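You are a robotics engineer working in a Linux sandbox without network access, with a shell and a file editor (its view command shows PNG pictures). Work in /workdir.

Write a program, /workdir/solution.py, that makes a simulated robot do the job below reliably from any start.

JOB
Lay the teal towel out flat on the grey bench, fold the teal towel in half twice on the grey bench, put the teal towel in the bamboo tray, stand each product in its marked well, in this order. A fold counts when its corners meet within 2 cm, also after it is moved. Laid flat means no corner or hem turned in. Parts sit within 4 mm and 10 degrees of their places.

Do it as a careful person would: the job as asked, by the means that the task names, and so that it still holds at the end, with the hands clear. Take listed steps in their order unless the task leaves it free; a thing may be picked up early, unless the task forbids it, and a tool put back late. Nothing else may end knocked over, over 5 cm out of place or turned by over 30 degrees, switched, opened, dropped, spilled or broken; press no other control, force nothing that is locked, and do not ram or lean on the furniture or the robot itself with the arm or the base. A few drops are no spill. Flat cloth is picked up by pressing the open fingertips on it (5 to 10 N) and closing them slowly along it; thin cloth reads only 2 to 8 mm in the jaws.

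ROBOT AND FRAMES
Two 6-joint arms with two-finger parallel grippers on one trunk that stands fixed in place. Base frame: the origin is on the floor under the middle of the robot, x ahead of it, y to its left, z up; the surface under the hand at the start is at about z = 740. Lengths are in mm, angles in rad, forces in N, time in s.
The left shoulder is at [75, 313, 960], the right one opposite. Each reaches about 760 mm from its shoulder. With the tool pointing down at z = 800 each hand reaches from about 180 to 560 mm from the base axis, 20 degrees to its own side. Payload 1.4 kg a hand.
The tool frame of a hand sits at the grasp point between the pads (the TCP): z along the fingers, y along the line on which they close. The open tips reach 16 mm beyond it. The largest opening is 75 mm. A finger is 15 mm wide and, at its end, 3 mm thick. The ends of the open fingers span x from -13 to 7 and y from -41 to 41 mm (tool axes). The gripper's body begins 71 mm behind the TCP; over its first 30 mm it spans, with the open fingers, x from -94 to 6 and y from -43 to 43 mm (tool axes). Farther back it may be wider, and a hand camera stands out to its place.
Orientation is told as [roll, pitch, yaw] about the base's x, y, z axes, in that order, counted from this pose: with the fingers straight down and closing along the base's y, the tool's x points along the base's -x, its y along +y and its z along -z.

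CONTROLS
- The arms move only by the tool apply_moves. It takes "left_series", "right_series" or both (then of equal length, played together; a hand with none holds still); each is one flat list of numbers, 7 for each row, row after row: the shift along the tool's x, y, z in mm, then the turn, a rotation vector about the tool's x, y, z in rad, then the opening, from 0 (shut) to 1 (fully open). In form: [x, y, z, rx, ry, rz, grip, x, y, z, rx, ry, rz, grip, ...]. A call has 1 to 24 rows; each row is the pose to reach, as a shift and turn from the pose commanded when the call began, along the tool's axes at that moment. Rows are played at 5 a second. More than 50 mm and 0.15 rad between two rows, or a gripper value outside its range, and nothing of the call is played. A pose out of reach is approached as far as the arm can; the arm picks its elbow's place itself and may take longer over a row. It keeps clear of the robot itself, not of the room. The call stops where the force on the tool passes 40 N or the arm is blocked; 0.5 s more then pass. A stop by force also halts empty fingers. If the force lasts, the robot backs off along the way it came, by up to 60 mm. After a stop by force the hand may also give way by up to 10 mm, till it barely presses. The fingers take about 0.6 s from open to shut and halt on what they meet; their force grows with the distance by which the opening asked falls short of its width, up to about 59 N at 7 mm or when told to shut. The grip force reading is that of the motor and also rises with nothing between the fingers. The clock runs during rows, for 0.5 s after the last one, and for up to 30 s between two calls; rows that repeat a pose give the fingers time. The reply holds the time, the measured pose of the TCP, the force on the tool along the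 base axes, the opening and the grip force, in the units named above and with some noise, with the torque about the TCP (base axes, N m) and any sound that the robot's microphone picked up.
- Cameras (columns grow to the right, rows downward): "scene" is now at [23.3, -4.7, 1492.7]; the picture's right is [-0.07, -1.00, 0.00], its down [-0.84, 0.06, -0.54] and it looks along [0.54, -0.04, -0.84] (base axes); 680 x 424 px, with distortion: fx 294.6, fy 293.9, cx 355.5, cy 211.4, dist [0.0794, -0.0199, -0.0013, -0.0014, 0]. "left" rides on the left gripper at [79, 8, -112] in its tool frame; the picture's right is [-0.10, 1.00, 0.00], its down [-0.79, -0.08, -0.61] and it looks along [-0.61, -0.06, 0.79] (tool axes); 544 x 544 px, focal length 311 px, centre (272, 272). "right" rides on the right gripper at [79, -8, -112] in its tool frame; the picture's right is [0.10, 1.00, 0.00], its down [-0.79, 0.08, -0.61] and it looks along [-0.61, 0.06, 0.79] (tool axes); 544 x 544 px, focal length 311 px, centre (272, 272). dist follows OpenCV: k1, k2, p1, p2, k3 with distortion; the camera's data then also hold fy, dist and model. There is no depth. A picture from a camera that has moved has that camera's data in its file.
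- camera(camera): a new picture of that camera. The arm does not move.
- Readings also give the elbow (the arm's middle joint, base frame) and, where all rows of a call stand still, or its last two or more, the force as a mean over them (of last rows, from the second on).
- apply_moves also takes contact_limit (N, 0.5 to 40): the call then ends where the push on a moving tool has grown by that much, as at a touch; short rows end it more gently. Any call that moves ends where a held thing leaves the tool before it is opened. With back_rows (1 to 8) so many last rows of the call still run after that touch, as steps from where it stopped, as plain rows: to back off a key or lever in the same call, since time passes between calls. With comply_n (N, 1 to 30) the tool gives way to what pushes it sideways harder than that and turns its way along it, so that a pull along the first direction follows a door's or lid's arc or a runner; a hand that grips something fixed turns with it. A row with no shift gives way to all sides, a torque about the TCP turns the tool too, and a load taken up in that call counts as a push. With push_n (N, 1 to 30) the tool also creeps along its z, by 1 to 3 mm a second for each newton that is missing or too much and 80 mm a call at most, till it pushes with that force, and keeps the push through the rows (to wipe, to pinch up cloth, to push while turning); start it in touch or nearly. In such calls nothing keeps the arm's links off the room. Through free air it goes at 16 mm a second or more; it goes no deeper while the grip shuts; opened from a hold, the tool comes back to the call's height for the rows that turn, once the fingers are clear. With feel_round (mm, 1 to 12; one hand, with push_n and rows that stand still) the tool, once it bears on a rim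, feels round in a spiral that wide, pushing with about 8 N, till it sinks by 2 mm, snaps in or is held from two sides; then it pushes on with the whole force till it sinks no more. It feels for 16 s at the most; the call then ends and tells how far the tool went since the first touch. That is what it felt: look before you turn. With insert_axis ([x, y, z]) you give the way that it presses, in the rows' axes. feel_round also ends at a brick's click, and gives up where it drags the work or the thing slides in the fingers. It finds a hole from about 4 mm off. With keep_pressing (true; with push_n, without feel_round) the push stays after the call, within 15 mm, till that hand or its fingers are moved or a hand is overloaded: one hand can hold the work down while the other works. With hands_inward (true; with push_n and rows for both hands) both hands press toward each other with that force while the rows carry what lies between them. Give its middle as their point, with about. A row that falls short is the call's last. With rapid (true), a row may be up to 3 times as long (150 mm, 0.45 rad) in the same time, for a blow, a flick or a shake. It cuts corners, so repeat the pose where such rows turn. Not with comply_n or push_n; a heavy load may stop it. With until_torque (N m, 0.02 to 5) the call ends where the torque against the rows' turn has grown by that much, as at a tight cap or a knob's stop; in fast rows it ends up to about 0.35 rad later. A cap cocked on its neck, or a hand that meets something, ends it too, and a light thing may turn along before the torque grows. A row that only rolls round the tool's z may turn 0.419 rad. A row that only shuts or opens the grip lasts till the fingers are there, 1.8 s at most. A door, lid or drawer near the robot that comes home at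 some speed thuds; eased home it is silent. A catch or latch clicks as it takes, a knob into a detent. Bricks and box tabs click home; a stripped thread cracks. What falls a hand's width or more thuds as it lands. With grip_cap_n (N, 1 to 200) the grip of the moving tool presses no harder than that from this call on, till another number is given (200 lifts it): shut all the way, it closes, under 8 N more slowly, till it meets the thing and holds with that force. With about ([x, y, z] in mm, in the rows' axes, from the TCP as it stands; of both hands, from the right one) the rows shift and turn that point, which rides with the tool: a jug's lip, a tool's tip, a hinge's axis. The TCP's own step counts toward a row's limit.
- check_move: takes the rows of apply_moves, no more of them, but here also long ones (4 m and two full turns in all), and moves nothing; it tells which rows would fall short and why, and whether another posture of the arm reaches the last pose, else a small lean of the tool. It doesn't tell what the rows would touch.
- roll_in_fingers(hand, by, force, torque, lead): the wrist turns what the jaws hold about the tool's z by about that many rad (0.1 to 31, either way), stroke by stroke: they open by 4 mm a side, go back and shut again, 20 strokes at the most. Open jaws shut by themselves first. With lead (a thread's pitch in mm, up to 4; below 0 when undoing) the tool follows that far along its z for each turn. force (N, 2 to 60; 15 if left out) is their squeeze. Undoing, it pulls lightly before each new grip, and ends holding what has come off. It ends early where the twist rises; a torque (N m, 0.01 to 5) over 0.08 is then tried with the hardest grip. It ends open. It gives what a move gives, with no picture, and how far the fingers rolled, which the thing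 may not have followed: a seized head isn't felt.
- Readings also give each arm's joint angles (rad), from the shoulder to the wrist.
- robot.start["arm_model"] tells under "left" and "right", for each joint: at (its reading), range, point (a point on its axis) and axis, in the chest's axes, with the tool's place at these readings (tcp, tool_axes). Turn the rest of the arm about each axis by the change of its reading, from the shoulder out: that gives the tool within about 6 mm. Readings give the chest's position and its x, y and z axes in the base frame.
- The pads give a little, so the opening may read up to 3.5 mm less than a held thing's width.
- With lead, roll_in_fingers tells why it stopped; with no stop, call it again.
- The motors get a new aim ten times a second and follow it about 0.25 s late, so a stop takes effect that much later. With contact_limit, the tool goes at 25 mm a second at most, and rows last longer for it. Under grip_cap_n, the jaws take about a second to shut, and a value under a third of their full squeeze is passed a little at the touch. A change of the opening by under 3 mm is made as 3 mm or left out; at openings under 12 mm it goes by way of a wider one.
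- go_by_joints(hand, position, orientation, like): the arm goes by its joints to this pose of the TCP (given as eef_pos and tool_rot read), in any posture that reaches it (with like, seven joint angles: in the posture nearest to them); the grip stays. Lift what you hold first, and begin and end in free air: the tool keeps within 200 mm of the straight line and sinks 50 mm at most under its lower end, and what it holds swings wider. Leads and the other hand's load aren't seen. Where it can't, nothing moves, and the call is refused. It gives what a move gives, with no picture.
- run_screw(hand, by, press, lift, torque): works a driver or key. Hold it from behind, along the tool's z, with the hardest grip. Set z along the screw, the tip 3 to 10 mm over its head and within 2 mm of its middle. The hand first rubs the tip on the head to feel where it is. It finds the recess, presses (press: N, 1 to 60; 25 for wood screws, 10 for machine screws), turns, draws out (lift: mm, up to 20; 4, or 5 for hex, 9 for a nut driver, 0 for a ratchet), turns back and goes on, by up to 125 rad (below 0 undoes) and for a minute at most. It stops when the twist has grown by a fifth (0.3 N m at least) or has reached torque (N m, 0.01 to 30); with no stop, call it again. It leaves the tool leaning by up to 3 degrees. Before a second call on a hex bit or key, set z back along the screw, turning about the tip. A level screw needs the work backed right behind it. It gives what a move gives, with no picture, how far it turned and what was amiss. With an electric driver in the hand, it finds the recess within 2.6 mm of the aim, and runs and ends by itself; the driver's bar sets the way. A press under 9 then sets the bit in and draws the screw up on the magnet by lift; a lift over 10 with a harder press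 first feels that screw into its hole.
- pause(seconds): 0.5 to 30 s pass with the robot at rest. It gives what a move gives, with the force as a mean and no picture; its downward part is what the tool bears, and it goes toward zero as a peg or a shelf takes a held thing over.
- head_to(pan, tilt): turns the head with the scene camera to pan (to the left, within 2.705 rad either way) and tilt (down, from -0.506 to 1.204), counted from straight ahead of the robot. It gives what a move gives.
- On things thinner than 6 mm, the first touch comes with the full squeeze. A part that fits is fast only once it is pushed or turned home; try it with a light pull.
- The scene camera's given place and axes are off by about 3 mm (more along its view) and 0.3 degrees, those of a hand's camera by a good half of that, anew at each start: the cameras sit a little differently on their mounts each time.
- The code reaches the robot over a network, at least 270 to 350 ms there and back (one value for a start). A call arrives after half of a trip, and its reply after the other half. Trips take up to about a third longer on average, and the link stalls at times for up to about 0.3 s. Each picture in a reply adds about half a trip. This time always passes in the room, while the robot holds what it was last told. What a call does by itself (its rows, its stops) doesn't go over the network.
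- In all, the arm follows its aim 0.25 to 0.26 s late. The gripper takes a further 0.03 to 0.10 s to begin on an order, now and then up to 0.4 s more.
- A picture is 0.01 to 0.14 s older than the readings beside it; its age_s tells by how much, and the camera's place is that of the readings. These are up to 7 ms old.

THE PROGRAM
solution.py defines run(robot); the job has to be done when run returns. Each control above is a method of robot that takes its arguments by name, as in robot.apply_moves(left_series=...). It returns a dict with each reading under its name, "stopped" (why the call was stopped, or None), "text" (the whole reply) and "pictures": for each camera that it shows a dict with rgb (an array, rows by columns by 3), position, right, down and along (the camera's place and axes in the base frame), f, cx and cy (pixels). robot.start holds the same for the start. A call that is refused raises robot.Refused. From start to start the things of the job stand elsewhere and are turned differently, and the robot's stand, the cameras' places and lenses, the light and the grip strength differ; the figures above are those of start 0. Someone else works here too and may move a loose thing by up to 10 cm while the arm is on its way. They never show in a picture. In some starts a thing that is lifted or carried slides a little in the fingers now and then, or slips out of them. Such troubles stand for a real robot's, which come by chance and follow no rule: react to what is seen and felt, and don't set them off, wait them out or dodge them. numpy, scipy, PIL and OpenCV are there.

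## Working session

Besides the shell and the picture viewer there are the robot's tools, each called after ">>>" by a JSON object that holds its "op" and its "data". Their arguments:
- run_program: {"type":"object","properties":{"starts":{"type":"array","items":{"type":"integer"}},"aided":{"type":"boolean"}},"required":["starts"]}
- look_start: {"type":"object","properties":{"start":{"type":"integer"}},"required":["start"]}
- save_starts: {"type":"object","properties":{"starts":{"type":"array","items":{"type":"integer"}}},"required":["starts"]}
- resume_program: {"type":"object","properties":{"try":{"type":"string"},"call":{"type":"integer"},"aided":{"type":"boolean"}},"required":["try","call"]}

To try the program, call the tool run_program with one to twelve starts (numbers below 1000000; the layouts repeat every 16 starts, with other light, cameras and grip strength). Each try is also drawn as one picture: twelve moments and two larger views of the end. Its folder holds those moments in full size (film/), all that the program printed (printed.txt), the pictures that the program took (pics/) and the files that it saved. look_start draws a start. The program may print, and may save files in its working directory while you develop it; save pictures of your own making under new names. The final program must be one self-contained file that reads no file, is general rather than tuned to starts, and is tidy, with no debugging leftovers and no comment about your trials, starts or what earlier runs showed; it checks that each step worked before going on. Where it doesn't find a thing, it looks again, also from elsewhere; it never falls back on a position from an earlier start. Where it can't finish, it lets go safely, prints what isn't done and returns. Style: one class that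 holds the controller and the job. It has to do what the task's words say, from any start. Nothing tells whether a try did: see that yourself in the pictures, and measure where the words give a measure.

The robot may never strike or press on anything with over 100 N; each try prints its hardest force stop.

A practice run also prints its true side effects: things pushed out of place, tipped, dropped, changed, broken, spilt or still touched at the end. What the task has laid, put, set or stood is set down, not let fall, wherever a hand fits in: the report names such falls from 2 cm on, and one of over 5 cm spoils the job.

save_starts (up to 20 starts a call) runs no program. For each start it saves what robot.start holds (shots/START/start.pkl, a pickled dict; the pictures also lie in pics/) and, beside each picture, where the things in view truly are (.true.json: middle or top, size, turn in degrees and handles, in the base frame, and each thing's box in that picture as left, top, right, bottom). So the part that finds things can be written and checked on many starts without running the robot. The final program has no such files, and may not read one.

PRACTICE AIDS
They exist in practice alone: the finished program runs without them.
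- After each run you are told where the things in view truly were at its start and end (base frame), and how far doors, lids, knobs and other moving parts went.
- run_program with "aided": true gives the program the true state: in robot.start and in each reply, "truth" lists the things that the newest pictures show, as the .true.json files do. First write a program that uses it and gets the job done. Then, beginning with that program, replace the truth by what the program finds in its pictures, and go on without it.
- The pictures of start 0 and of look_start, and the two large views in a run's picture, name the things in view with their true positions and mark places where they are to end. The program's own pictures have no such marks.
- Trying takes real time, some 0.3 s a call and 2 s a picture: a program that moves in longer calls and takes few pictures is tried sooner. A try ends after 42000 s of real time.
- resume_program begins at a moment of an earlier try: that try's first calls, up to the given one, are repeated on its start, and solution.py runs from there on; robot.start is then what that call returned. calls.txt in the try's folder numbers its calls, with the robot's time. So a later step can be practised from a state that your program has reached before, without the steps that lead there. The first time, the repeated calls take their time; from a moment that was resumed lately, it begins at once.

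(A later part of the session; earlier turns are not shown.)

```bash
cd /workdir && cat src/d_wares.py src/f_wares.py
```

```text
    # -------------------------------------------------------------- seeing the products
    # A product's pose is six numbers: its middle, and its axis from foot to cap.

    def likeness(self, view, name, blur):
        """A map of the view's edges (by their doubled angle) and of how much it has the colour of a product's cap."""
        if blur not in view:
            smooth = cv2.GaussianBlur(np.log(view["rgb"] + 0.1).astype("f4"), (0, 0), 0.8)
            smooth += smooth - smooth.mean(2, keepdims=True)  # steps in colour count double
            gx, gy = (cv2.Sobel(smooth, -1, i, 1 - i) / 8 for i in (1, 0))
            tensor = np.dstack([(gx * gx - gy * gy).sum(2), (2 * gx * gy).sum(2)])
            tensor /= (np.linalg.norm(tensor, axis=2, keepdims=True) + 0.02 ** 2) ** 0.8
            view[blur] = cv2.GaussianBlur(tensor * cv2.erode(view["clear"], None)[..., None], (0, 0), blur)
        off = np.linalg.norm(chroma(view["rgb"]) - chroma(SHAPES[name][3]), axis=2)
        colour = view["clear"] * (view["rgb"].max(2) > 0.3) / (1 + (off / 0.2) ** 4)
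        return np.dstack([view[blur], cv2.GaussianBlur(colour, (0, 0), blur)]).astype("f4")

    def product_scores(self, view, likeness, name, poses):
        """How well a view bears out each of these poses of a product."""
        points, directions, faces, inside = product_model(name)
        middles, axes = poses[:, :3], unit(poses[:, 3:])
        towards = unit(view["eye"] - middles)
        across = unit(np.cross(towards, axes))
        frames = np.stack([across, np.cross(axes, across), axes], 1)
        pixels, ahead, within = (project(view, middles[:, None] + own @ frames)
                                 for own in (points, points + 0.5 * directions, inside))
        dx, dy = np.moveaxis(ahead - pixels, -1, 0)
        length = np.hypot(dx, dy) + 1e-6
        edges = sample(likeness, pixels)
        strength = (edges[..., 0] * (dy * dy - dx * dx) - edges[..., 1] * 2 * dx * dy) / length ** 2
        weights = length * (faces * (towards * axes).sum(1, keepdims=True) >= 0)
        return (strength * weights).sum(1) / weights.sum(1) * (0.1 + sample(likeness, within)[..., 2].mean(1))

    def surface(self, points):
        """The height of the caddy or the bench under these points."""
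        own = relative(self.things["caddy"], points)
        return np.where((abs(own[:, :2]) < (100, 65)).all(1), CADDY_TOP, BENCH)

    def product_prior(self, name, poses):
        """How likely these poses of a product are in themselves: it is mostly upright, and never sunk in wood."""
        rise = unit(poses[:, 3:])[:, 2]
        in_well = (rise > 0.995) & (np.linalg.norm(poses[:, :3] - self.seat(name)[:3], axis=1) < 6)
        return np.where(in_well, 1.5 + (name in self.stood),
                        (underside(name, poses) > self.surface(poses[:, :3]) - 8) * (1 + 0.3 * (rise > 0.85)))

    def fit_product(self, views, name, poses, spreads):
        """From these first guesses, the product's pose that fits the views best, and its score in each view. The
        spreads are the sizes of the changes to try, round by round."""
        chance = np.random.default_rng(0)
        for spread in spreads:
            maps = [self.likeness(view, name, max(0.5, spread * (0.3 if view["camera"] == "scene" else 0.9)))
                    for view in views]
            for _ in range(3):
                scores = np.array([self.product_scores(view, likeness, name, poses)
                                   for view, likeness in zip(views, maps)])
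                order = np.argsort(-scores.sum(0) * self.product_prior(name, poses))
                best, score = poses[order[0]], scores[:, order[0]]
                cells = np.round(poses[order[:3000], :3] / (2 * spread))
                poses = poses[order[np.sort(np.unique(cells, axis=0, return_index=True)[1])[:int(6 + 10 * spread)]]]
                changes = chance.normal(0, spread, (len(poses) * 60, 6)) * np.repeat([1, 0.04], 3)
                changes[::3, 3:] = 0
                poses = np.r_[poses, np.tile(poses, (60, 1)) + changes * chance.uniform(0.2, 1, (len(changes), 1))]
        return np.r_[best[:3], unit(best[3:])], score

    def find_product(self, views, name):
        """Search the bench for a product that stands or lies; gives its pose and its score in each view."""
        radius, height = SHAPES[name][:2]
        spots = ground(240, 800, -200, 600, 0, 5).reshape(-1, 3)
        spots[:, 2] = self.surface(spots)
        guesses = np.array([np.c_[spots + middle * UP, np.tile(axis, (len(spots), 1))] for middle, axis in
                            [(6 + height / 2, UP)] + [(3 + radius, heading(angle)) for angle in range(0, 360, 20)]])
        caps = guesses[..., :3] + (height / 2 - 4) * guesses[..., 3:]
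        cues = np.array([sample(self.likeness(view, name, 4), project(view, caps)) for view in views])
        cue = (cues[..., 2] * np.linalg.norm(cues[..., :2], axis=-1) ** 0.5).sum(0)
        guesses = guesses.reshape(-1, 6)[np.argsort(-cue.ravel())[:20000]]
        known = [self.seat(name), self.products.get(name, guesses[0])]
        return self.fit_product(views, name, np.r_[known, guesses], (4, 2.5, 1.2))

    def refine_product(self, view, name, guess, freedom):
        """Fit a product's outline to a view; the rows of freedom are the likely changes of the guessed pose.
        Gives the pose and how well its sides, its foot and its cap match."""
        amounts = np.zeros(len(freedom))
        for span in (6, 4, 3, 2, 2):
            pose = guess + amounts @ freedom
            points, normals, parts = product_outline(name, pose, view["eye"])
            spots = project(view, points)
            push = np.stack([project(view, points + 0.01 * d) - spots for d in np.eye(3)], 1) / 0.01
            across = unit((normals[..., None] * push).sum(1))
            pixels, strength, visible = self.trace(view, spots, across, span)
            colours = sample(view["rgb"], np.array([pixels - 3 * across, pixels + 3 * across]))
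            inside, outside = np.linalg.norm(chroma(colours) - chroma(SHAPES[name][3]), axis=2)
            strength *= (parts != 1) | (inside < outside + 0.12)  # the foot has the cap's colour
            error, push = ((spots - pixels) * across).sum(1), (push * across[:, None]).sum(2)
            jacobian = np.c_[push, push * ((points - pose[:3]) @ pose[3:])[:, None]] @ freedom.T
            weight = (strength > 0) * (1 + (error / (0.5 * span)) ** 2) ** -2 / (0.6 * span) ** 2
            amounts -= np.linalg.solve(np.eye(len(freedom)) + jacobian.T @ (jacobian * weight[:, None]),
                                       amounts + jacobian.T @ (weight * error))
        pose = guess + amounts @ freedom
        matches = np.bincount(parts, np.tanh(4 * strength) / (1 + error ** 2), 3)
        shares = (matches + 1) / (np.bincount(parts, visible, 3) + 3)
        return np.r_[pose[:3], unit(pose[3:])], (shares + 0.05).prod() ** (1 / 3) - 0.05

    def see_product(self, view, name, guess, freedom, reach, cost):
        """The best outline fit from first guesses within reach of this one: across it, along it and in depth.
        Each mm that a fit lies off the guess costs it so much of its score."""
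        ray = unit(guess[:3] - view["eye"])
        across = unit(np.cross(guess[3:], ray))
        axes = np.c_[[across, np.cross(ray, across), ray], np.zeros((3, 3))]
        fits = [self.refine_product(view, name, guess + shift @ axes, freedom)
                for shift in product(*(range(-size, size + 1, 4) for size in reach))]
        return max(((pose, score - cost * np.linalg.norm(pose - guess)) for pose, score in fits), key=lambda f: f[1])

    def hide_products(self, view, before=None):
        """Leave out the parts of a view that the products cover: all of them, or those that stand before one."""
        rim = np.array([heading(angle) for angle in range(0, 360, 30)])
        distances = {name: np.linalg.norm((pose[:3] - view["eye"])[:2]) for name, pose in self.products.items()}
        for name, pose in self.products.items():
            radius, height = SHAPES[name][:2]
            points = np.r_[(radius + 2) * rim - height / 2 * UP, (radius + 2) * rim + (height / 2 + 2) * UP]
            points = pose[:3] + points @ swing(UP, pose[3:]).T
            ahead = ((points - view["eye"]) @ view["axes"][:, 2]).min() > 10
            if ahead and distances[name] < distances.get(before, np.inf):
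                cv2.fillConvexPoly(view["clear"], cv2.convexHull(project(view, points).astype("i4")), 0)

    def see_caddy(self, view):
        """Fit the caddy to a close view, in which the products hide a part of it. Tells whether it was found."""
        start, clear = self.things["caddy"], view["clear"].copy()
        self.hide_products(view)
        for shift in sorted(product(range(-12, 13, 6), repeat=2), key=np.linalg.norm):
            self.things["caddy"], view["slack"] = start + [*shift, 0], np.zeros(6)
            self.aim_camera(view)
            if self.fit([view], ["caddy"], (8, 8, 5, 3, 2), slack=3)[0] > 0.6:
                break
            self.things["caddy"] = start
        view["clear"] = clear
        return self.things["caddy"] is not start

    # -------------------------------------------------------------- planning for the products

    def seat(self, name):
        """The pose of a product that stands in its well."""
        return np.r_[placed(self.things["caddy"], (*WELLS[name][:2], WELL_FLOOR + SHAPES[name][1] / 2)), UP]

    def seated(self, name):
        off = self.products[name] - self.seat(name)
        return np.hypot(*off[:2]) < 7 and off[2] < 8 and np.linalg.norm(off[3:]) < 0.15

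    def grasp(self, name, pose, spin, tilt):
        """The hand's pose on a product, tilted against the product's axis and spun about it."""
        radius, height = SHAPES[name][:2]
        towards = bearing(pose[3:] if pose[5] < 0.7 else pose[:3] - arm_base("left"))
        R = swing(UP, pose[3:]) @ facing(towards + spin, tilt)
        p = pose[:3] + (max(32, height - 30) - height / 2) * pose[3:]
        lowest = p[2] + (hand_balls(2 * radius + 18)[:12, :3] @ R[2]).min()
        return p + max(0, max(BENCH, underside(name, pose)) + 4 - lowest) * UP, R

    def clearances(self, name, pose, tilts, others):
        """For each tilt and spin of the hand on a product: how clear it is of each of the other (name, pose) and,
        last, of the furniture and the arm's own limits. Beyond 15 mm the plainer grasp is the better one."""
        table = np.full((len(tilts), len(SPINS), len(others) + 1), -99.0)
        balls = hand_balls(2 * SHAPES[name][0] + 18)
        for (i, tilt), (k, spin) in product(enumerate(tilts), enumerate(SPINS)):
            p, R = self.grasp(name, pose, spin, tilt)
            if arm_joints("left", p, R)[3] < -8 or abs(R[2, 1]) > np.hypot(*pose[3:5]) * pose[5] + 0.05:
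                continue
            points = balls[:, :3] @ R.T + p
            outside = abs(relative(self.things["caddy"], points - BENCH * UP)) - (100, 65, CADDY_TOP - BENCH)
            distances = []
            for other, other_pose in others:
                along = (points - other_pose[:3]) @ other_pose[3:]
                across = np.linalg.norm(points - other_pose[:3] - along[:, None] * other_pose[3:], axis=1)
                distances.append(np.hypot((abs(along) - SHAPES[other][1] / 2).clip(0),
                                          (across - SHAPES[other][0]).clip(0)) + 99 * (other == name))
            distances.append(np.minimum(np.linalg.norm(outside.clip(0), axis=1), points[:, 2] - BENCH - 8)
                             + 15 * (np.arange(len(balls)) < 24))  # the fingers' ends have to get close
            clear = (np.array(distances) - balls[:, 3]).min(1)
            table[i, k] = np.minimum(clear, min(15, 1.5 * self.room("left", p, R))) - (1 - R[0, 0] ** 2) - abs(tilt) / 30
        return table

    def plan(self, names):
        """The next of these products to take, in the order that keeps the hand clearest to the end: that clearance,
        the product, and the grasp's spin and tilt."""
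        others = [(name, pose) for name in SHAPES for pose in (self.products[name], self.seat(name))]
        tables = {name: [self.clearances(name, pose, TILTS, others) for pose in (self.products[name], self.seat(name))]
                  for name in names}

        @cache
        def best(waiting):
            there = [*((name in names and name not in waiting) == bool(i % 2) for i, (name, _) in enumerate(others)), True]
            options = []
            for name in waiting:
                pick, place = (table[..., there].min(2) for table in tables[name])
                clear = np.minimum(pick.max(1), place.max(1))
                rest = best(waiting - {name})[0] if len(waiting) > 1 else 0
                options.append((np.exp(-clear.max() / 4) + rest, clear.max(), name,
                                SPINS[pick[clear.argmax()].argmax()], TILTS[clear.argmax()]))
            return min(options)

        return best(frozenset(names))[1:]
```

```bash
cd /workdir && cat src/g_place.py; cat dev/dbg.py dev/x21.py dev/x14.py
```

```text
    def destination(self, name, tilt, direct):
        """The pose in which a product held at this tilt is put down, the hand's orientation there, and whether that
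        is directly in its well. If not, it is a free spot from which the product can be taken anew."""
        def clear(pose, tilts):
            return self.clearances(name, pose, tilts, list(self.products.items())).min(2)

        radius, height = SHAPES[name][:2]
        pose = self.seat(name)
        direct = direct and clear(pose, [tilt]).max() > TIGHT - 3
        if not direct:
            spot = max(((x, self.lane + y) for x in (380, 450) for y in (70, 10)), key=lambda spot: min(
                120, *(np.linalg.norm(other[:2] - spot) for other in self.products.values())))
            onward = clear(pose, TILTS).max(1)
            poses = [np.r_[spot, BENCH + radius, heading(angle)] for angle in range(0, 360, 30)]
            pose = max([np.r_[spot, BENCH + height / 2, UP]] + poses, key=lambda pose: min(
                clear(pose, [tilt]).max(), np.minimum(clear(pose, TILTS).max(1), onward).max()))
        return pose, self.grasp(name, pose, SPINS[clear(pose, [tilt]).argmax()], tilt)[1], direct

    # -------------------------------------------------------------- handling the products

    def view_from(self, target, index):
        """The left hand camera's picture of a target from one of three sides."""
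        far = np.linalg.norm((target - arm_base("left"))[:2]) > 480
        self.travel({"left": self.viewpoint("left", target, *(FAR_VIEWS if far else NEAR_VIEWS)[index])}, opening=OPEN)
        return self.look("left")

    def search(self, views, name):
        """Find a product, adding views of it till enough of them agree, or of other parts of the bench."""
        places = [(420, 420), (420, 130), (620, 420), (400, -80), (620, 0), (300, 300)]
        aimed = 0
        while True:
            pose, scores = self.find_product(views, name)
            agreeing = (scores[1:] > 0.12).sum()
            if agreeing >= 2 - (name in self.stood) + (pose[5] < 0.99) or aimed == 5 or not places:
                return pose, scores
            likely = agreeing or aimed < 1 + 2 * (name in self.stood)
            views.append(self.view_from(pose[:3] if likely else at_height(places.pop(0), CADDY_TOP), aimed % 3))
            aimed += bool(likely)

    def survey_products(self):
        """Find the caddy and the products, each product in two pictures of the left hand's camera if possible."""
        views = [self.survey(["caddy"])]
        loose = [self.products[name] if self.products else self.find_product(views, name)[0]
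                 for name in SHAPES if name not in self.stood]
        if loose:
            views += [self.view_from(np.median(loose, 0)[:3], i) for i in range(3)]
        for i in range(3):
            views.append(self.view_from(at_height(self.things["caddy"], CADDY_TOP), i))
            if self.products:
                self.see_caddy(views[-1])
        if not self.products:
            self.robot.p('RECAL', self.fit(views, FURNITURE, (14, 8, 5, 3, 2, 2), ["left"]).round(2).tolist())
        for name in SHAPES:
            pose, scores = self.search(views, name)
            self.products[name] = righted(pose)
            self.stood.discard(name)
            if self.seated(name) and scores[1:].max() > 0.12:
                self.stood.add(name)
            self.robot.found(name, pose, scores)

    def lower(self, point, goal, tolerance):
        """Bring a point that rides with the left hand down to a goal. Friction holds the joints back alike whenever
        they arrive from above, so each correction is a new descent. Tells whether nothing was in the way."""
        for _ in range(5):
            p, R = self.pose("left")
            error = goal - p - R @ point
            if np.linalg.norm(error * [1, 1, 0.25]) < tolerance:
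                break
            if np.linalg.norm(self.aim("left")[0] - p) > 18 or not self.move(
                    {"left": [self.aim("left", error + 18 * UP), self.aim("left", error)]}, step=10):
                return False
        return True

    def sight(self, name, reach):
        """Correct the pose of the product that is about to be taken. Tells whether it is there and leans as thought."""
        view, guess = self.look("left"), self.products[name]
        self.hide_products(view, name)
        freedom = np.diag([5, 5, 1.5 + 3.5 * guess[5], 0.1, 0.1, 0.02])
        pose, score = self.see_product(view, name, guess, freedom[:3 if guess[5] == 1 else 6], (reach, reach, 4), 0.011)
        if score < 0.45 and reach > 4:  # it may lean more than it seemed to
            near = guess + np.random.default_rng(0).normal(size=(3000, 6)) @ freedom * 1.2
            other = self.refine_product(view, name, self.fit_product([view], name, near, (2.5, 1.2))[0], freedom)
            if other[1] > max(0.5, score + 0.15):
                pose, score = other
        self.robot.p('SIGHT', name, pose - guess, round(score, 2))
        if score > 0.27:
            self.products[name] = righted(pose)
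        return score > 0.27 and np.linalg.norm(pose[3:] - guess[3:]) < 0.15

    def grips(self, name):
        """Whether the fingers are shut on the product's body."""
        return self.holds("left") and abs(self.gap("left") + 1.2 - 2 * SHAPES[name][0]) < 3

    def pick(self, name, spin, tilt):
        """Take a product and lift it. Gives its pose in the tool's frame, or None if the hand stays empty."""
        radius, height = SHAPES[name][:2]
        p, R = self.grasp(name, self.products[name], spin, tilt)
        above = self.products[name][2] + max(radius, height / 2 * self.products[name][5]) - p[2] + 25
        if not self.travel({"left": (p + above * UP, R)}, opening=2 * radius + 18):
            return None
        if not self.sight(name, 12) or self.seated(name):
            return None
        p, R = self.grasp(name, self.products[name], spin, tilt)
        self.move({"left": [(p + (above - 4) * UP, R)]}, rest=0)
        for check in (True, False):
            if not self.lower(np.zeros(3), p, 1.8) or check and not self.sight(name, 4):
                return None
            p = self.grasp(name, self.products[name], spin, tilt)[0]
        self.play({"left": [(*self.aim("left"), 0)] * 4}, grip_cap_n=GRIP)
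        held = in_tool(self.pose("left"), self.products[name]) * [1, 0, 1, 1, 0, 1]
        self.taken_at = self.aim("left")
        if self.grips(name):
            self.shift(["left"], 60 * UP, step=12)
        if self.grips(name):
            return held
        self.set_down(self.taken_at)
        return None

    def set_down(self, pose):
        """Lower the left hand towards a pose till what it holds comes to rest, and let go."""
        if self.holds("left"):
            p, R = pose
            if np.linalg.norm((self.aim("left")[0] - p)[:2]) > 8:
                self.travel({"left": (p + 65 * UP, R)}, step=30)
            while p[2] - 10 < self.aim("left")[0][2] > self.pose("left")[0][2] - 9:
                if not self.shift(["left"], -6 * UP, step=3):
                    break
        self.set_opening(["left"], min(OPEN, self.gap("left") + 19))

    def see_held(self, view, name, held):
        """How a product lies in the fingers now, in the tool's frame; it may have slid or swung in them."""
        p, R = view["tool"]
        self.products[name] = in_base((p, R), held)
        self.hide_products(view, name)
        fits = [(self.products[name], 0.33)]
        for angle in (0, 0.12, -0.12, 0.25, -0.25):
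            guess = in_base((p, turn(angle * R[:, 1]) @ R), held)
            pivot = np.r_[np.cross(R[:, 1], guess[:3] - p), np.cross(R[:, 1], guess[3:])]
            freedom = np.r_[np.c_[R.T * [[4], [1.5], [4]], np.zeros((3, 3))], [pivot * (0.05 if angle else 0.015)],
                            [np.r_[0, 0, 0, R[:, 1] * 0.03]]]
            pose, score = self.see_product(view, name, guess, freedom, (0, 20, 8), 0.005)
            fits.append((pose, score - 0.8 * np.linalg.norm(pose[3:] @ R - held[3:])))
        self.products[name], score = max(fits, key=lambda fit: fit[1])
        self.robot.p('HELD', in_tool((p, R), self.products[name]) - held, round(score, 2))
        return in_tool((p, R), self.products[name])

    def approach(self, name, held, aside):
        """Bring the held product to just above its well, by the camera. Gives its pose in the tool's frame and the
        point that its foot is aimed at, or None for that if something has changed and it has to begin again."""
        for above in (20, 3):
            view = self.look("left")
            before, held = held, self.see_held(view, name, held)
            if not self.see_caddy(view):
                self.survey(["caddy"])
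                return held, None
            if np.linalg.norm(held[3:] - before[3:]) > 0.06:
                return held, None
            if above == 3 and np.linalg.norm(held - before) < 3:
                held = (held + before) / 2
            foot = held[:3] - SHAPES[name][1] / 2 * held[3:]
            (p, R), (seen_p, seen_R) = self.pose("left"), view["tool"]
            well = at_height(self.seat(name), CADDY_TOP)
            self.robot.note(name, seen_p + seen_R @ foot - well, seen_R @ held[3:], held, 0, view["slack"])
            well += p + R @ foot - seen_p - seen_R @ foot + placed((0, 0, bearing(-R[:, 0])), (*aside, 0))
            if not self.lower(foot, well + above * UP, 0.6 if above == 3 else 2.5):
                return held, None
        return held, well

    def place(self, name, held):
        """Stand the held product in its well, or else set it down elsewhere. Tells whether it is in the well."""
        for aside in NUDGES + (None,):
            pose, R, direct = self.destination(name, np.degrees(np.arctan2(-held[3], -held[5])), bool(aside))
            R = swing(R @ held[3:], pose[3:]) @ R
            if not direct:
                self.taken_at = pose[:3] - R @ held[:3], R
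                break
            self.travel({"left": (pose[:3] - R @ held[:3] + 58 * UP, R)}, step=30)
            if not self.grips(name):
                break
            held, well = self.approach(name, held, aside)
            if well is not None:
                self.robot.note(name)
                self.shift(["left"], -20 * UP, step=3)
                depth = well[2] - underside(name, in_base(self.pose("left"), held))
                self.robot.p('DEPTH', depth)
                if depth > 8 and self.grips(name):
                    self.set_opening(["left"], 2 * SHAPES[name][0] + 18)
                    self.products[name] = self.seat(name)
                    self.stood.add(name)
                    return True
        self.set_down(self.taken_at)
        self.products[name] = in_base(self.taken_at, held)
        return False

    def stand(self, waiting):
        """Take one of the waiting products to its well. Gives its name, and whether all is still as it was seen."""
        clear, name, spin, tilt = self.plan(waiting)
        if clear < TIGHT:
            table = self.clearances(name, self.products[name], ANY_TILTS, list(self.products.items())).min(2)
            clear, tilt, spin = table.max(), ANY_TILTS[table.max(1).argmax()], SPINS[table.max(0).argmax()]
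        self.robot.p('PLAN', name, clear, spin, tilt)
        if clear < TIGHT - 10:
            return name, False
        axis = self.products[name][3:]
        held = self.pick(name, spin, tilt)
        known = np.linalg.norm(self.products[name][3:] - axis) > 0.15 if held is None else self.place(name, held)
        self.shift(["left"], 70 * UP, step=15)
        self.robot.done(name, tilt, known)
        return name, known

    def stand_products(self):
        """Stand every product in its well."""
        tries, known = dict.fromkeys(SHAPES, 0), False
        while True:
            if not known or len(self.stood) == len(SHAPES):
                self.survey_products()
            missing = [name for name in SHAPES if name not in self.stood]
            if not missing:
                return
            if min(tries[name] for name in missing) >= 8:
                raise Unfinished("not in its well: " + ", ".join(missing))
            name, known = self.stand([name for name in missing if tries[name] < min(map(tries.get, missing)) + 3])
            tries[name] += 1


import pickle, time, traceback
np.set_printoptions(suppress=True,linewidth=220,precision=1)
class Spy:
    def __init__(s,robot): s.r=robot; s.start=robot.start; s.Refused=robot.Refused; s.log=[]; s.n=0; s.truth={}; s.job=None; s.out=open('out.txt','w'); s.states={}; s.t0=time.time()
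    def p(s,*a): print(*a,file=s.out,flush=True)
    def __getattr__(s,name):
        def f(**k):
            import sys
            fr=sys._getframe(1); where=[]
            while fr and len(where)<7: where.append(fr.f_code.co_name); fr=fr.f_back
            where=[w for w in where if w not in('play','move','f','run','main','<module>','<dictcomp>','<listcomp>')][:3]
            r=getattr(s.r,name)(**k); s.n+=1; j=s.job
            s.log.append((name,k,r,j and pickle.dumps((j.errors,j.mounts,j.things,j.products)),where,s.n))
            for t in r.get('truth',[]): s.truth[t['name']]=t
            if name=='camera':
                t={t['name']:t for t in r.get('truth',[])}.get('teal towel')
                s.p(s.n,'cam',k['camera'],'/'.join(where),*([np.array(t['own_corners']).astype(int).tolist(),t['top_z'],t['lies_open']] if t and SHOW_TOWEL else []))
            if name=='apply_moves' and j:
                old=j.reading; j.reading=r
                x=[l for l in r['text'].split('\n') if l and not l.startswith(('left_','right_','clock','chest','head','left joints','right joints','stops so far'))]
                for h in HANDS:
                    if h+'_series' in k:
                        p,R=j.pose(h); q,Q=j.aim(h)
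                        s.p(s.n,r['clock'],'/'.join(where),h[0],'tips',j.tips(h),'err',p-q,np.degrees(rotvec(R@Q.T)),'F',r[h+'_contact_force'],'gap',r[h+'_finger_gap'])
                if x: s.p('     >>',x)
                j.reading=old
            return r
        return f
    def mark(s,tag):
        j=s.job; s.states[tag]=(s.n,pickle.dumps({k:v for k,v in j.__dict__.items() if k!='robot'})); s.p('==== MARK',tag,s.n,j.reading.get('clock'),round(time.time()-s.t0))
    def save(s):
        pickle.dump((s.start,s.log),open('log.pkl','wb')); pickle.dump(s.states,open('states.pkl','wb'))
SHOW_TOWEL=True
def run(robot):
    spy=Spy(robot); global STATE; STATE=None
    if STATES and robot.start.get('clock',1)>0:
        def far(st):
            r=pickle.loads(st[1])['reading']
            if 'left_eef_pos' in robot.start: return sum(np.abs(np.array(r[k])-robot.start[k]).sum() for k in('left_eef_pos','right_eef_pos','clock'))
            return np.abs(np.array(next(iter(robot.start['pictures'].values()))['position'])-pickle.loads(st[1]).get('_eye',0)).sum()
        STATE=min(STATES,key=far); spy.p('RESUME',STATE[2],far(STATE),list(robot.start)[:8])
    if STATE:
        j=Job.__new__(Job); j.__dict__.update(pickle.loads(STATE[1])); j.robot=spy; spy.n=STATE[0]
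    else: j=Job(spy)
    spy.job=j
    try: main(j,spy)
    except Exception as e: print('EXC',repr(e)[:150]); spy.p(traceback.format_exc())
    spy.save()
ORD={}
def fmt(x): return str(np.round(x).astype(int).tolist()).replace(' ','')
def towel_hooks(j,s,limit):
    def corners(): return np.array(s.truth['teal towel']['own_corners'])
    def tw(layers,q,L,a): s.p('TW',layers,q.round().tolist(),L.round(),round(a,3),corners().tolist()); ORD['q']=q; s.mark('tw%d'%s.n)
    def gap(i,h,g):
        c=corners(); s.p('PEEK',{11:'f1',17:'f2',22:'tray'}[int(h-BENCH)],'right',s.n,g)
        if h==BENCH+11:
            if i==3:
                r=np.argsort(c[:,1]); R=sorted(r[:2],key=lambda i:c[i,2]); Lf=sorted(r[2:],key=lambda i:c[i,2]); ORD['o']=[R[0],R[1],Lf[1],Lf[0]]
                A,B,C,D=c[ORD['o']]; u=unit(at_height(A+B-C-D,0)); F=np.array([u,np.cross(u,UP)]).T
                print('f1',fmt([(B-A)@F,(C-D)@F*[-1,1]]),end='')
            print(' m%.0f'%g,end='' if i==3 else '|')
        else:
            A,B,C,D=c[ORD['o']]; q=ORD['q']; yaw=bearing(q[1]+q[2]-q[0]-q[3]); F=np.array([-heading(yaw),heading(yaw+90)]).T
            x=fmt(np.array([B-A,C-A,D-A])@F); d=np.linalg.norm(c[:,None,:2]-c[:,:2],axis=-1).max()
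            if h==BENCH+22 or not np.allclose(np.array([B-A,C-A,D-A]),ORD.get('last',0),atol=2.5): print('TRAY' if h==BENCH+22 else '',x,'%.0f m%.0f'%(d,g),end='|')
            ORD['last']=np.array([B-A,C-A,D-A])
    def again():
        print('AGAIN',int(j.reading['clock']),end=' '); s.mark('again')
        if j.reading['clock']>limit-250: raise RuntimeError('long')
    over=j.lay_flat
    s.__dict__.update(tw=tw,gap=gap,again=again)
    p=s.p
    def guard(*a):
        p(*a)
        if a[0]=='FLAT':
            print('%d'%(100*a[1]),end=' ')
            if j.reading['clock']>limit-120: raise RuntimeError('long')
    s.p=guard

def offs(s,q):
    c=np.array(s.truth['teal towel']['own_corners']); A,B,C,D=c[ORD['o']]; yaw=bearing(q[1]+q[2]-q[0]-q[3]); F=np.array([-heading(yaw),heading(yaw+90)]).T
    return np.array([B-A,C-A,D-A])@F,np.linalg.norm(c[:,None,:2]-c[:,:2],axis=-1).max()

VARS={'rs':('r',(4,76,44,19,20,0)),'fd':('f',(18,76,66,14,22,0)),'fs':('f',(6,76,48,18,20,0)),'top':('r',(50,76,75,0,0,0)),'rh':('r',(20,76,70,7,14,0))}
def trial(j,s,q,name):
    edge,PINCHES[4]=VARS[name]
    c,along,across=(q[0],unit(q[3]-q[0]),unit(q[1]-q[0])) if edge=='r' else (q[1],unit(q[0]-q[1]),unit(q[2]-q[1]))
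    if not j.take_edge({'right':(c,along,across)},4): j.let_go(['right']); return 0
    g=j.gap('right'); j.look('right'); G=j.tips('right'); R=leaning(facing(bearing(across)),bearing(along),20)
    j.drape([{'right':(at_height(G+a*along,BENCH+z),R)} for a,z in ((10,60),(45,110),(45,110),(5,70),(-22,24))],step=12)
    j.let_go(['right'],55); return g
def folds(j,s):
    v=j.overlook(); j.spread(sorted(j.towel_corners(v),key=lambda c:abs(wrapped(c[1]-10))/12-c[2])[0],False)
    if j.towel_quad(j.overlook())[2]<.7: return
    j.fold_twice(j.lay_flat())
    q=j.folded(j.overlook(),4)
    if q is None: return
    o,d=offs(s,q); print('f2',fmt(o),int(d),end='|')
    if d>45: return
    j.stroke(q); s.mark('f2'); names=list(VARS); k=int(j.things['caddy'][0]*100)%5; names=names[k:]+names[:k]; name=None
    for nxt in names+[None]:
        q=j.towel_quad(j.overlook(),4)[0]; o2,d=offs(s,q)
        print(*((name,g,fmt(o2-o)) if name else ('st',fmt(o2),int(d))),end='|'); o=o2
        if d>55 or not nxt: break
        goal=np.array([370,j.lane-30,BENCH+17]); a=-bearing(q[1]+q[2]-q[0]-q[3])
        if np.linalg.norm((q.mean(0)-goal)[:2])>60 or abs(a)>20:
            j.slide(at_height(q.mean(0),BENCH+17),goal,a); q=j.towel_quad(j.overlook(),4)[0]
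        name=nxt; g=trial(j,s,q,name)
def hangs(j,s):
    rng=np.random.default_rng(int(j.things['caddy'][0]*100)); kinds=[(24,0,0),(28,14,45),(28,-14,-45),(24,0,180)]; done=0
    for hold in range(7):
        if done>=3: break
        cs=j.towel_corners(j.overlook()); T=np.array(s.truth['teal towel']['own_corners'])
        cs.sort(key=lambda c:max(15,np.linalg.norm(T[:,:2]-c[0][:2],axis=1).min())-c[2]/10+rng.uniform(0,6)); c=cs[0]
        for k in rng.permutation(4):
            a,b,t=kinds[k]
            if j.pinch_pose('right',c[0]+a*heading(c[1]),c[1]-t) is not None: break
        if j.take_corner('right',(c[0],c[1],0),[(a,b,t,44),(a+7,b,t,52)]) is None: continue
        done+=1; print('h%d'%t,j.gap('right'),end=' ')
        for n in range(7):
            yaw=rng.uniform(-55,135); tilt=rng.choice([-20,0,25]); kind=rng.integers(3)
            def st(x,y,z,lean): p=np.array([x,j.lane+y,z]); return {'right':(p,leaning(facing(yaw,tilt*(lean<40)),bearing(p-arm_base('right')),lean))}
            mid=[[(440,5,940,25),(365,-80,835,10)],[(400,55,940,20),(305,-30,835,5)],[(480,-25,940,25),(420,-130,835,10)]][kind]
            p=j.tips('right'); up=[{'right':(at_height(p,900),j.aim('right')[1])},st(450,20,1040,40),st(500,80,1130,50),st(495,75,1050,42)]
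            if not j.drape(up,step=40) or not j.drape([st(*m) for m in mid]+[st(300,-150,775,0)],step=30): break
            j.look('scene'); s.p('HANG',s.n,t,round(yaw),tilt,kind,j.gap('right'),n)
        j.carry([{'right':(np.array([300,j.lane-120,752]),j.aim('right')[1])}]); j.let_go(['right'])
def main(j,s):
    towel_hooks(j,s,420)
    j.calibrate(); j.lane=j.find_lane(j.survey(['tray']))
    try: folds(j,s)
    except Exception as e: print('EXC',repr(e)[:60]); s.p(traceback.format_exc())
    s.mark('hangs'); hangs(j,s)
SHOW_TOWEL=False
def tru(s,name):
    t=next(t for k,t in s.truth.items() if 'small '+name in k); c=s.truth['facial caddy']
    return np.array(t['centre'])-placed([*c['centre'][:2],c['yaw']],(*WELLS[name][:2],CADDY_TOP+SHAPES[name][1]/2)),t['tilt']
def hooks(j,s):
    def note(name,off=None,axis=None,held=None,share=None,slack=None):
        t,tilt=tru(s,name)
        if off is None: s.p('PLUNGE',t,tilt); s.__dict__['tries']=s.__dict__.get('tries',0)+1; return
        mid=off+SHAPES[name][1]/2*(axis-UP)
        s.p('NOTE',name,'foot',off,'true',t,'ERR',mid-t,'tilt',round(np.degrees(np.arccos(min(1,axis[2]))),1),tilt,'held',held[:3],round(share,2),slack[:3],np.degrees(slack[3:]),j.things['caddy'])
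    def found(name,pose,scores):
        t=next(t for k,t in s.truth.items() if 'small '+name in k)
        s.p('FOUND',name,pose[:3]-t['centre'],round(np.degrees(np.arccos(pose[5]))),t['tilt'],scores.round(2).tolist())
    def done(name,tilt,ok):
        t,a=tru(s,name); good=abs(t[2]+14)<2 and a<5
        print(name[:2],s.__dict__.pop('tries',0),*([] if ok and good else [ok,t.round(),a]),end='|'); s.mark('done '+name)
        if j.reading['clock']>700: raise RuntimeError('long')
    s.__dict__.update(note=note,found=found,done=done)
def main(j,s):
    hooks(j,s)
    if not STATE:
        s.p('cal',j.calibrate().round(2).tolist(),j.things); j.lane=j.find_lane(j.overlook()); s.mark('cal')
    j.stand_products(); j.park(); print('END',int(j.reading['clock']))
```

```bash
cd /workdir && ls runs | cut -d_ -f1 | sort | uniq -c | tail -12; for d in runs/069* ; do echo $d; cat $d/printed.txt | head -3| cut -c1-600; done; for d in runs/070* ; do echo $d; cat $d/printed.txt | head -3| cut -c1-500; done
```

```text
     12 059
     12 060
     12 061
     12 062
     12 063
      8 064
      1 065
      1 066
     12 067
     12 068
     12 069
     12 070
runs/069_start128
90 97 f1 [[14,-1],[-20,21]] m32h-45 5.4 h0 3.8 h180 4.2 
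runs/069_start129
82 98 f1 [[4,3],[-9,2]] m10 m5|f2 [[4,6],[-3,2],[-20,0]] 24|st [[3,3],[0,3],[-12,8]] 15|top 15.4 [[2,-10],[5,-11],[-1,-10]]|rh 10.0 [[11,-19],[9,-21],[13,-23]]|rs 3.3 [[0,0],[0,-1],[-2,-2]]|fd 8.8 [[-1,0],[-14,5],[-17,4]]|fs 6.8 [[0,1],[-1,0],[-2,0]]|h180 2.1 h180 5.2 h180 3.4 
runs/069_start130
97 f1 [[9,-3],[-17,11]] m22 m2|f2 [[10,-2],[0,6],[-15,5]] 26|st [[9,-3],[2,4],[-16,14]] 30|fd 8.4 [[1,0],[1,-1],[-6,0]]|fs 7.4 [[1,0],[2,1],[4,0]]|top 13.9 [[0,-1],[9,-13],[9,-19]]|rh 15.5 [[20,-23],[20,-18],[21,-16]]|rs 7.4 [[-6,-8],[-8,-9],[-5,-7]]|h-45 3.4 h0 5.6 h0 4.7 
runs/069_start131
95 98 f1 [[9,0],[-8,1]] m10 m4|f2 [[7,0],[2,11],[-15,6]] 22|st [[7,0],[2,12],[-14,14]] 25|rs 0 [[0,0],[0,-1],[0,-1]]|fd 17.1 [[0,0],[0,0],[-4,0]]|fs 7.4 [[0,-1],[0,-1],[-4,-1]]|top 14.9 [[-2,-2],[1,-12],[-7,-8]]|rh 13.9 [[1,0],[1,-1],[3,6]]|h45 4.7 h45 4.0 h180 5.0 
runs/069_start132
90 97 f1 [[8,2],[-8,8]] m11 m4|f2 [[8,5],[7,3],[-2,-3]] 12|st [[8,4],[10,4],[0,1]] 10|fs 7.1 [[0,-1],[-1,-1],[-13,2]]|top 14.7 [[-3,-2],[-1,-2],[-9,3]]|rh 13.8 [[1,0],[5,-3],[14,0]]|rs 4.6 [[1,1],[6,-6],[5,-22]]|fd 8.1 [[-2,0],[-1,1],[-1,0]]|h0 6.0 h180 4.6 h45 8.1 
runs/069_start133
86 93 94 96 f1 [[8,-7],[18,-12]] m24 m15|f2 [[8,-5],[-20,-17],[-10,-7]] 30|st [[9,-6],[-14,-4],[-7,-5]] 23|fd 9.9 [[0,0],[-13,4],[0,2]]|fs 6.2 [[0,0],[2,1],[-1,1]]|top 12.8 [[25,-56],[20,-34],[26,-43]]|h0 4.6 h45 3.5 h-45 4.0 
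runs/069_start134
82 90 91 98 100 f1 [[10,-5],[-13,9]] m17 m13|f2 [[9,-2],[9,-8],[-15,-20]] 30|st [[9,-5],[8,-10],[-3,-5]] 12|fd 8.8 [[0,0],[-1,0],[-5,-1]]|fs 7.0 [[1,0],[0,1],[-3,2]]|top 13.2 [[15,-16],[18,-13],[16,-12]]|rh 13.9 [[10,-8],[8,-2],[5,4]]|rs 4.2 [[2,1],[6,-10],[8,-11]]|h-45 3.5 h-45 6.2 h0 4.0 
runs/069_start136
90 97 f1 [[8,-2],[-6,1]] m7 m3|f2 [[8,0],[4,-6],[-12,-6]] 20|st [[8,-3],[7,-7],[-9,-2]] 17|fs 7.8 [[-1,0],[2,-1],[-3,-2]]|top 16.7 [[8,-19],[7,-22],[-3,-12]]|rh 16.1 [[-1,-3],[-1,-1],[-10,4]]|rs 7.0 [[-2,-1],[0,-22],[9,-21]]|fd 0 [[0,0],[0,0],[0,0]]|h180 4.0 h0 4.6 h180 2.9 
runs/069_start137
h-45 2.4 h-45 4.2 h-45 2.2 
runs/069_start139
75 95 99 f1 [[3,2],[-9,1]] m10 m3|f2 [[3,5],[7,8],[-6,0]] 15|st [[3,5],[8,8],[-2,7]] 11|rh 9.2 [[1,0],[1,-1],[-6,2]]|rs 9.5 [[-1,0],[1,-4],[-1,-3]]|fd 8.4 [[-3,-1],[-4,-3],[-10,-5]]|fs 7.3 [[0,0],[0,0],[0,-1]]|top 15.4 [[0,-11],[4,-27],[-6,-21]]|h-45 5.0 h0 3.1 h180 4.2 
runs/069_start140
93 97 f1 [[5,6],[-14,4]] m17 m7|f2 [[6,6],[12,-2],[-5,-4]] 17|st [[6,7],[11,-2],[-2,-3]] 13|fd 8.8 [[0,0],[0,0],[-7,-3]]|fs 8.0 [[0,0],[0,0],[-2,0]]|top 15.0 [[1,-9],[8,-19],[-2,-7]]|rh 8.0 [[-1,-2],[0,0],[3,-4]]|rs 4.2 [[1,1],[4,-10],[8,-6]]|h180 3.5 h180 4.2 h0 4.9 
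runs/069_start142
81 98 f1 [[4,1],[-11,4]] m12 m4|f2 [[5,3],[3,7],[-6,3]] 11|st [[5,3],[3,8],[-6,8]] 11|top 15.6 [[1,-11],[-1,2],[-5,4]]|rh 9.0 [[14,-19],[20,-24],[13,-16]]|rs 3.5 [[0,-2],[-2,-9],[1,-12]]|fd 9.0 [[-2,1],[-11,-2],[-12,-5]]|fs 7.0 [[-1,-1],[0,-1],[-2,-1]]|h45 6.2 h180 4.3 h45 3.9 
runs/070_start144
 33 R19/4n1+L27/3 94  96 f1 [[8,6],[-11,8]] m16 m4| [[7,9],[14,2],[-6,0]] 21 m24| [[6,8],[15,6],[2,4]] 16 m15|TRAY[-6,3] [[9,8],[19,4],[0,-5]] 21 minf|AGAIN 305  25 R23/75 25 R14/4n0...... 21 R26/4n0...-L17/4 38 R24/4n1......... 40 R13/2n1......... 31 EXC RuntimeError('long')
runs/070_start145
 33 R20/4n1+L16/4 90  96 f1 [[5,-7],[-8,2]] m8 m11| [[5,-1],[-5,6],[-17,9]] 25 m29| [[5,-3],[0,7],[-16,16]] 28 m34| [[6,-3],[1,7],[-16,16]] 28 m36|AGAIN 274  24 R32/4n0-L20/75-L26/75...-L24/3 52 R28/4n1...... 30 R24/75 30 R10/45 30 R0/45 30 R0/7n0... 30 R28/5n1...... 38 R19/4n1...+R17/4n1..... 33 EXC RuntimeError('long')
runs/070_start146
 34 R20/4n1+L21/4 92  97 f1 [[11,-3],[-10,10]] m15 m2| [[10,-1],[2,5],[-17,0]] 27 m31| [[9,-3],[8,2],[-14,11]] 26 m26| [[8,-2],[7,2],[-13,10]] 24 m28|AGAIN 270  25 R32/4n0...... 40 R30/3n1......... 30 R7/4n0...... 30 R30/75 30 R10/4n1..... 37 EXC RuntimeError('long')
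runs/070_start147
 33 R16/5n1+L24/4 89  96 f1 [[6,-3],[-9,5]] m12 m12| [[6,-3],[9,4],[-31,7]] 40 m44| [[5,-3],[9,3],[-8,7]] 17 m17|TRAY[0,0] [[5,-1],[6,8],[-15,11]] 23 minf|AGAIN 317  26 R32/2n0.....-L15/7 32 R9/5n0...... 38 R29/5n0....... 37 R23/4n1......... 37 EXC RuntimeError('long')
runs/070_start148
 33 R19/5n1+L20/4 77  71  97 f1 [[3,1],[-8,7]] m12 m4| [[4,4],[7,-1],[-6,-5]] 14 m16|TRAY[5,-5] [[0,2],[5,0],[-18,-2]] 23 m25|AGAIN 355  26 R32/4n0........ 35 R23/4n1...+L21/4 69 R28/4n1+L27/4 89  95  96 EXC RuntimeError('long')
runs/070_start149
 33 R20/4n1+L26/3.... 44 R26/2n1..... 44 R18/4 34 R12/5n1..... 43 R28/6n1+R25/5n1-L17/4 55 R17/5n1.......-L27/2 40 R7/5n1-L17/4 51 R29/4n1+L27/3 94  99 EXC RuntimeError('long')
runs/070_start150
 33 R20/4n1+L26/4 89  97 f1 [[8,-1],[-12,5]] m14 m3| [[8,-2],[10,-4],[-3,-5]] 13 m14|TRAY[11,5] [[2,-2],[2,0],[-20,0]] 22 minf|AGAIN 268  26 R29/4n0......... 34 R25/5n1......... 33 R18/75 33 R10/4n0..-L24/0..-R25/4n0... 40 R30/4n1....+L24/5 78 EXC RuntimeError('long')
runs/070_start151
 33 R19/4n1+L26/4 92  97 f1 [[2,6],[-15,14]] m21 m6| [[3,8],[16,4],[-6,-1]] 22 m27| [[3,9],[21,8],[10,13]] 23 m15|TRAY[3,5] [[-1,8],[22,13],[6,11]] 25 minf|AGAIN 295  27 R28/75 27 R9/11n0....... 28 R22/4n0....... 39 R19/5n1......... 41 R14/3n1..-R19/3n1.....+L14/75 45 EXC RuntimeError('long')
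runs/070_start152
 33 R11/4n1+L25/4 79  86  87  98 f1 [[6,2],[-9,7]] m11 m4| [[5,4],[11,4],[-5,1]] 16 m19| [[5,4],[13,4],[-2,10]] 16 m19|TRAY[-8,-3] [[5,3],[15,0],[-5,8]] 21 m25|AGAIN 362  25 R30/6n0...... 26 R15/4n1......... 34 R9/7n1.. 46 R24/4n1........ 37 EXC RuntimeError('long')
runs/070_start153
 33 R16/5n1+L19/5 90  97 f1 [[4,-11],[-17,6]] m20 m17| [[8,-4],[-1,-5],[-9,-11]] 18 m18|TRAY[8,7] [[3,-4],[1,-4],[-19,-9]] 23 minf|AGAIN 287  26 R31/4n0....... 42 R22/4 41 R23/4 47 R30/4n1+R26/3n1.+L25/4 61 R24/5n1......... 37 EXC RuntimeError('long')
runs/070_start154
 33 R21/4n1+L27/5 79  84  96  98  98  89  97  97  96  99 f1 [[9,-1],[6,24]] m31AGAIN 382  50 R32/3 19 R14/5n0..... 37 R30/4n1.+R22/4n1...+R18/4n1... 32 EXC RuntimeError('long')
runs/070_start155
 34 R17/5n1+L27/4 89  97 f1 [[6,-3],[-17,12]] m21 m9| [[7,0],[-10,6],[-18,-2]] 25 m31| [[9,-2],[-6,10],[-13,11]] 25 m32| [[8,-2],[-6,11],[-15,11]] 26 m32|AGAIN 263  26 R32/8n0........ 23 R26/4n1.+L25/5 89  90  90  98  102 f1 [[13,-18],[-17,7]] m21 m27|AGAIN 606  53 R29/5n0....... 38 R23/4n1.....+L30/75... 33 EXC RuntimeError('long')
```

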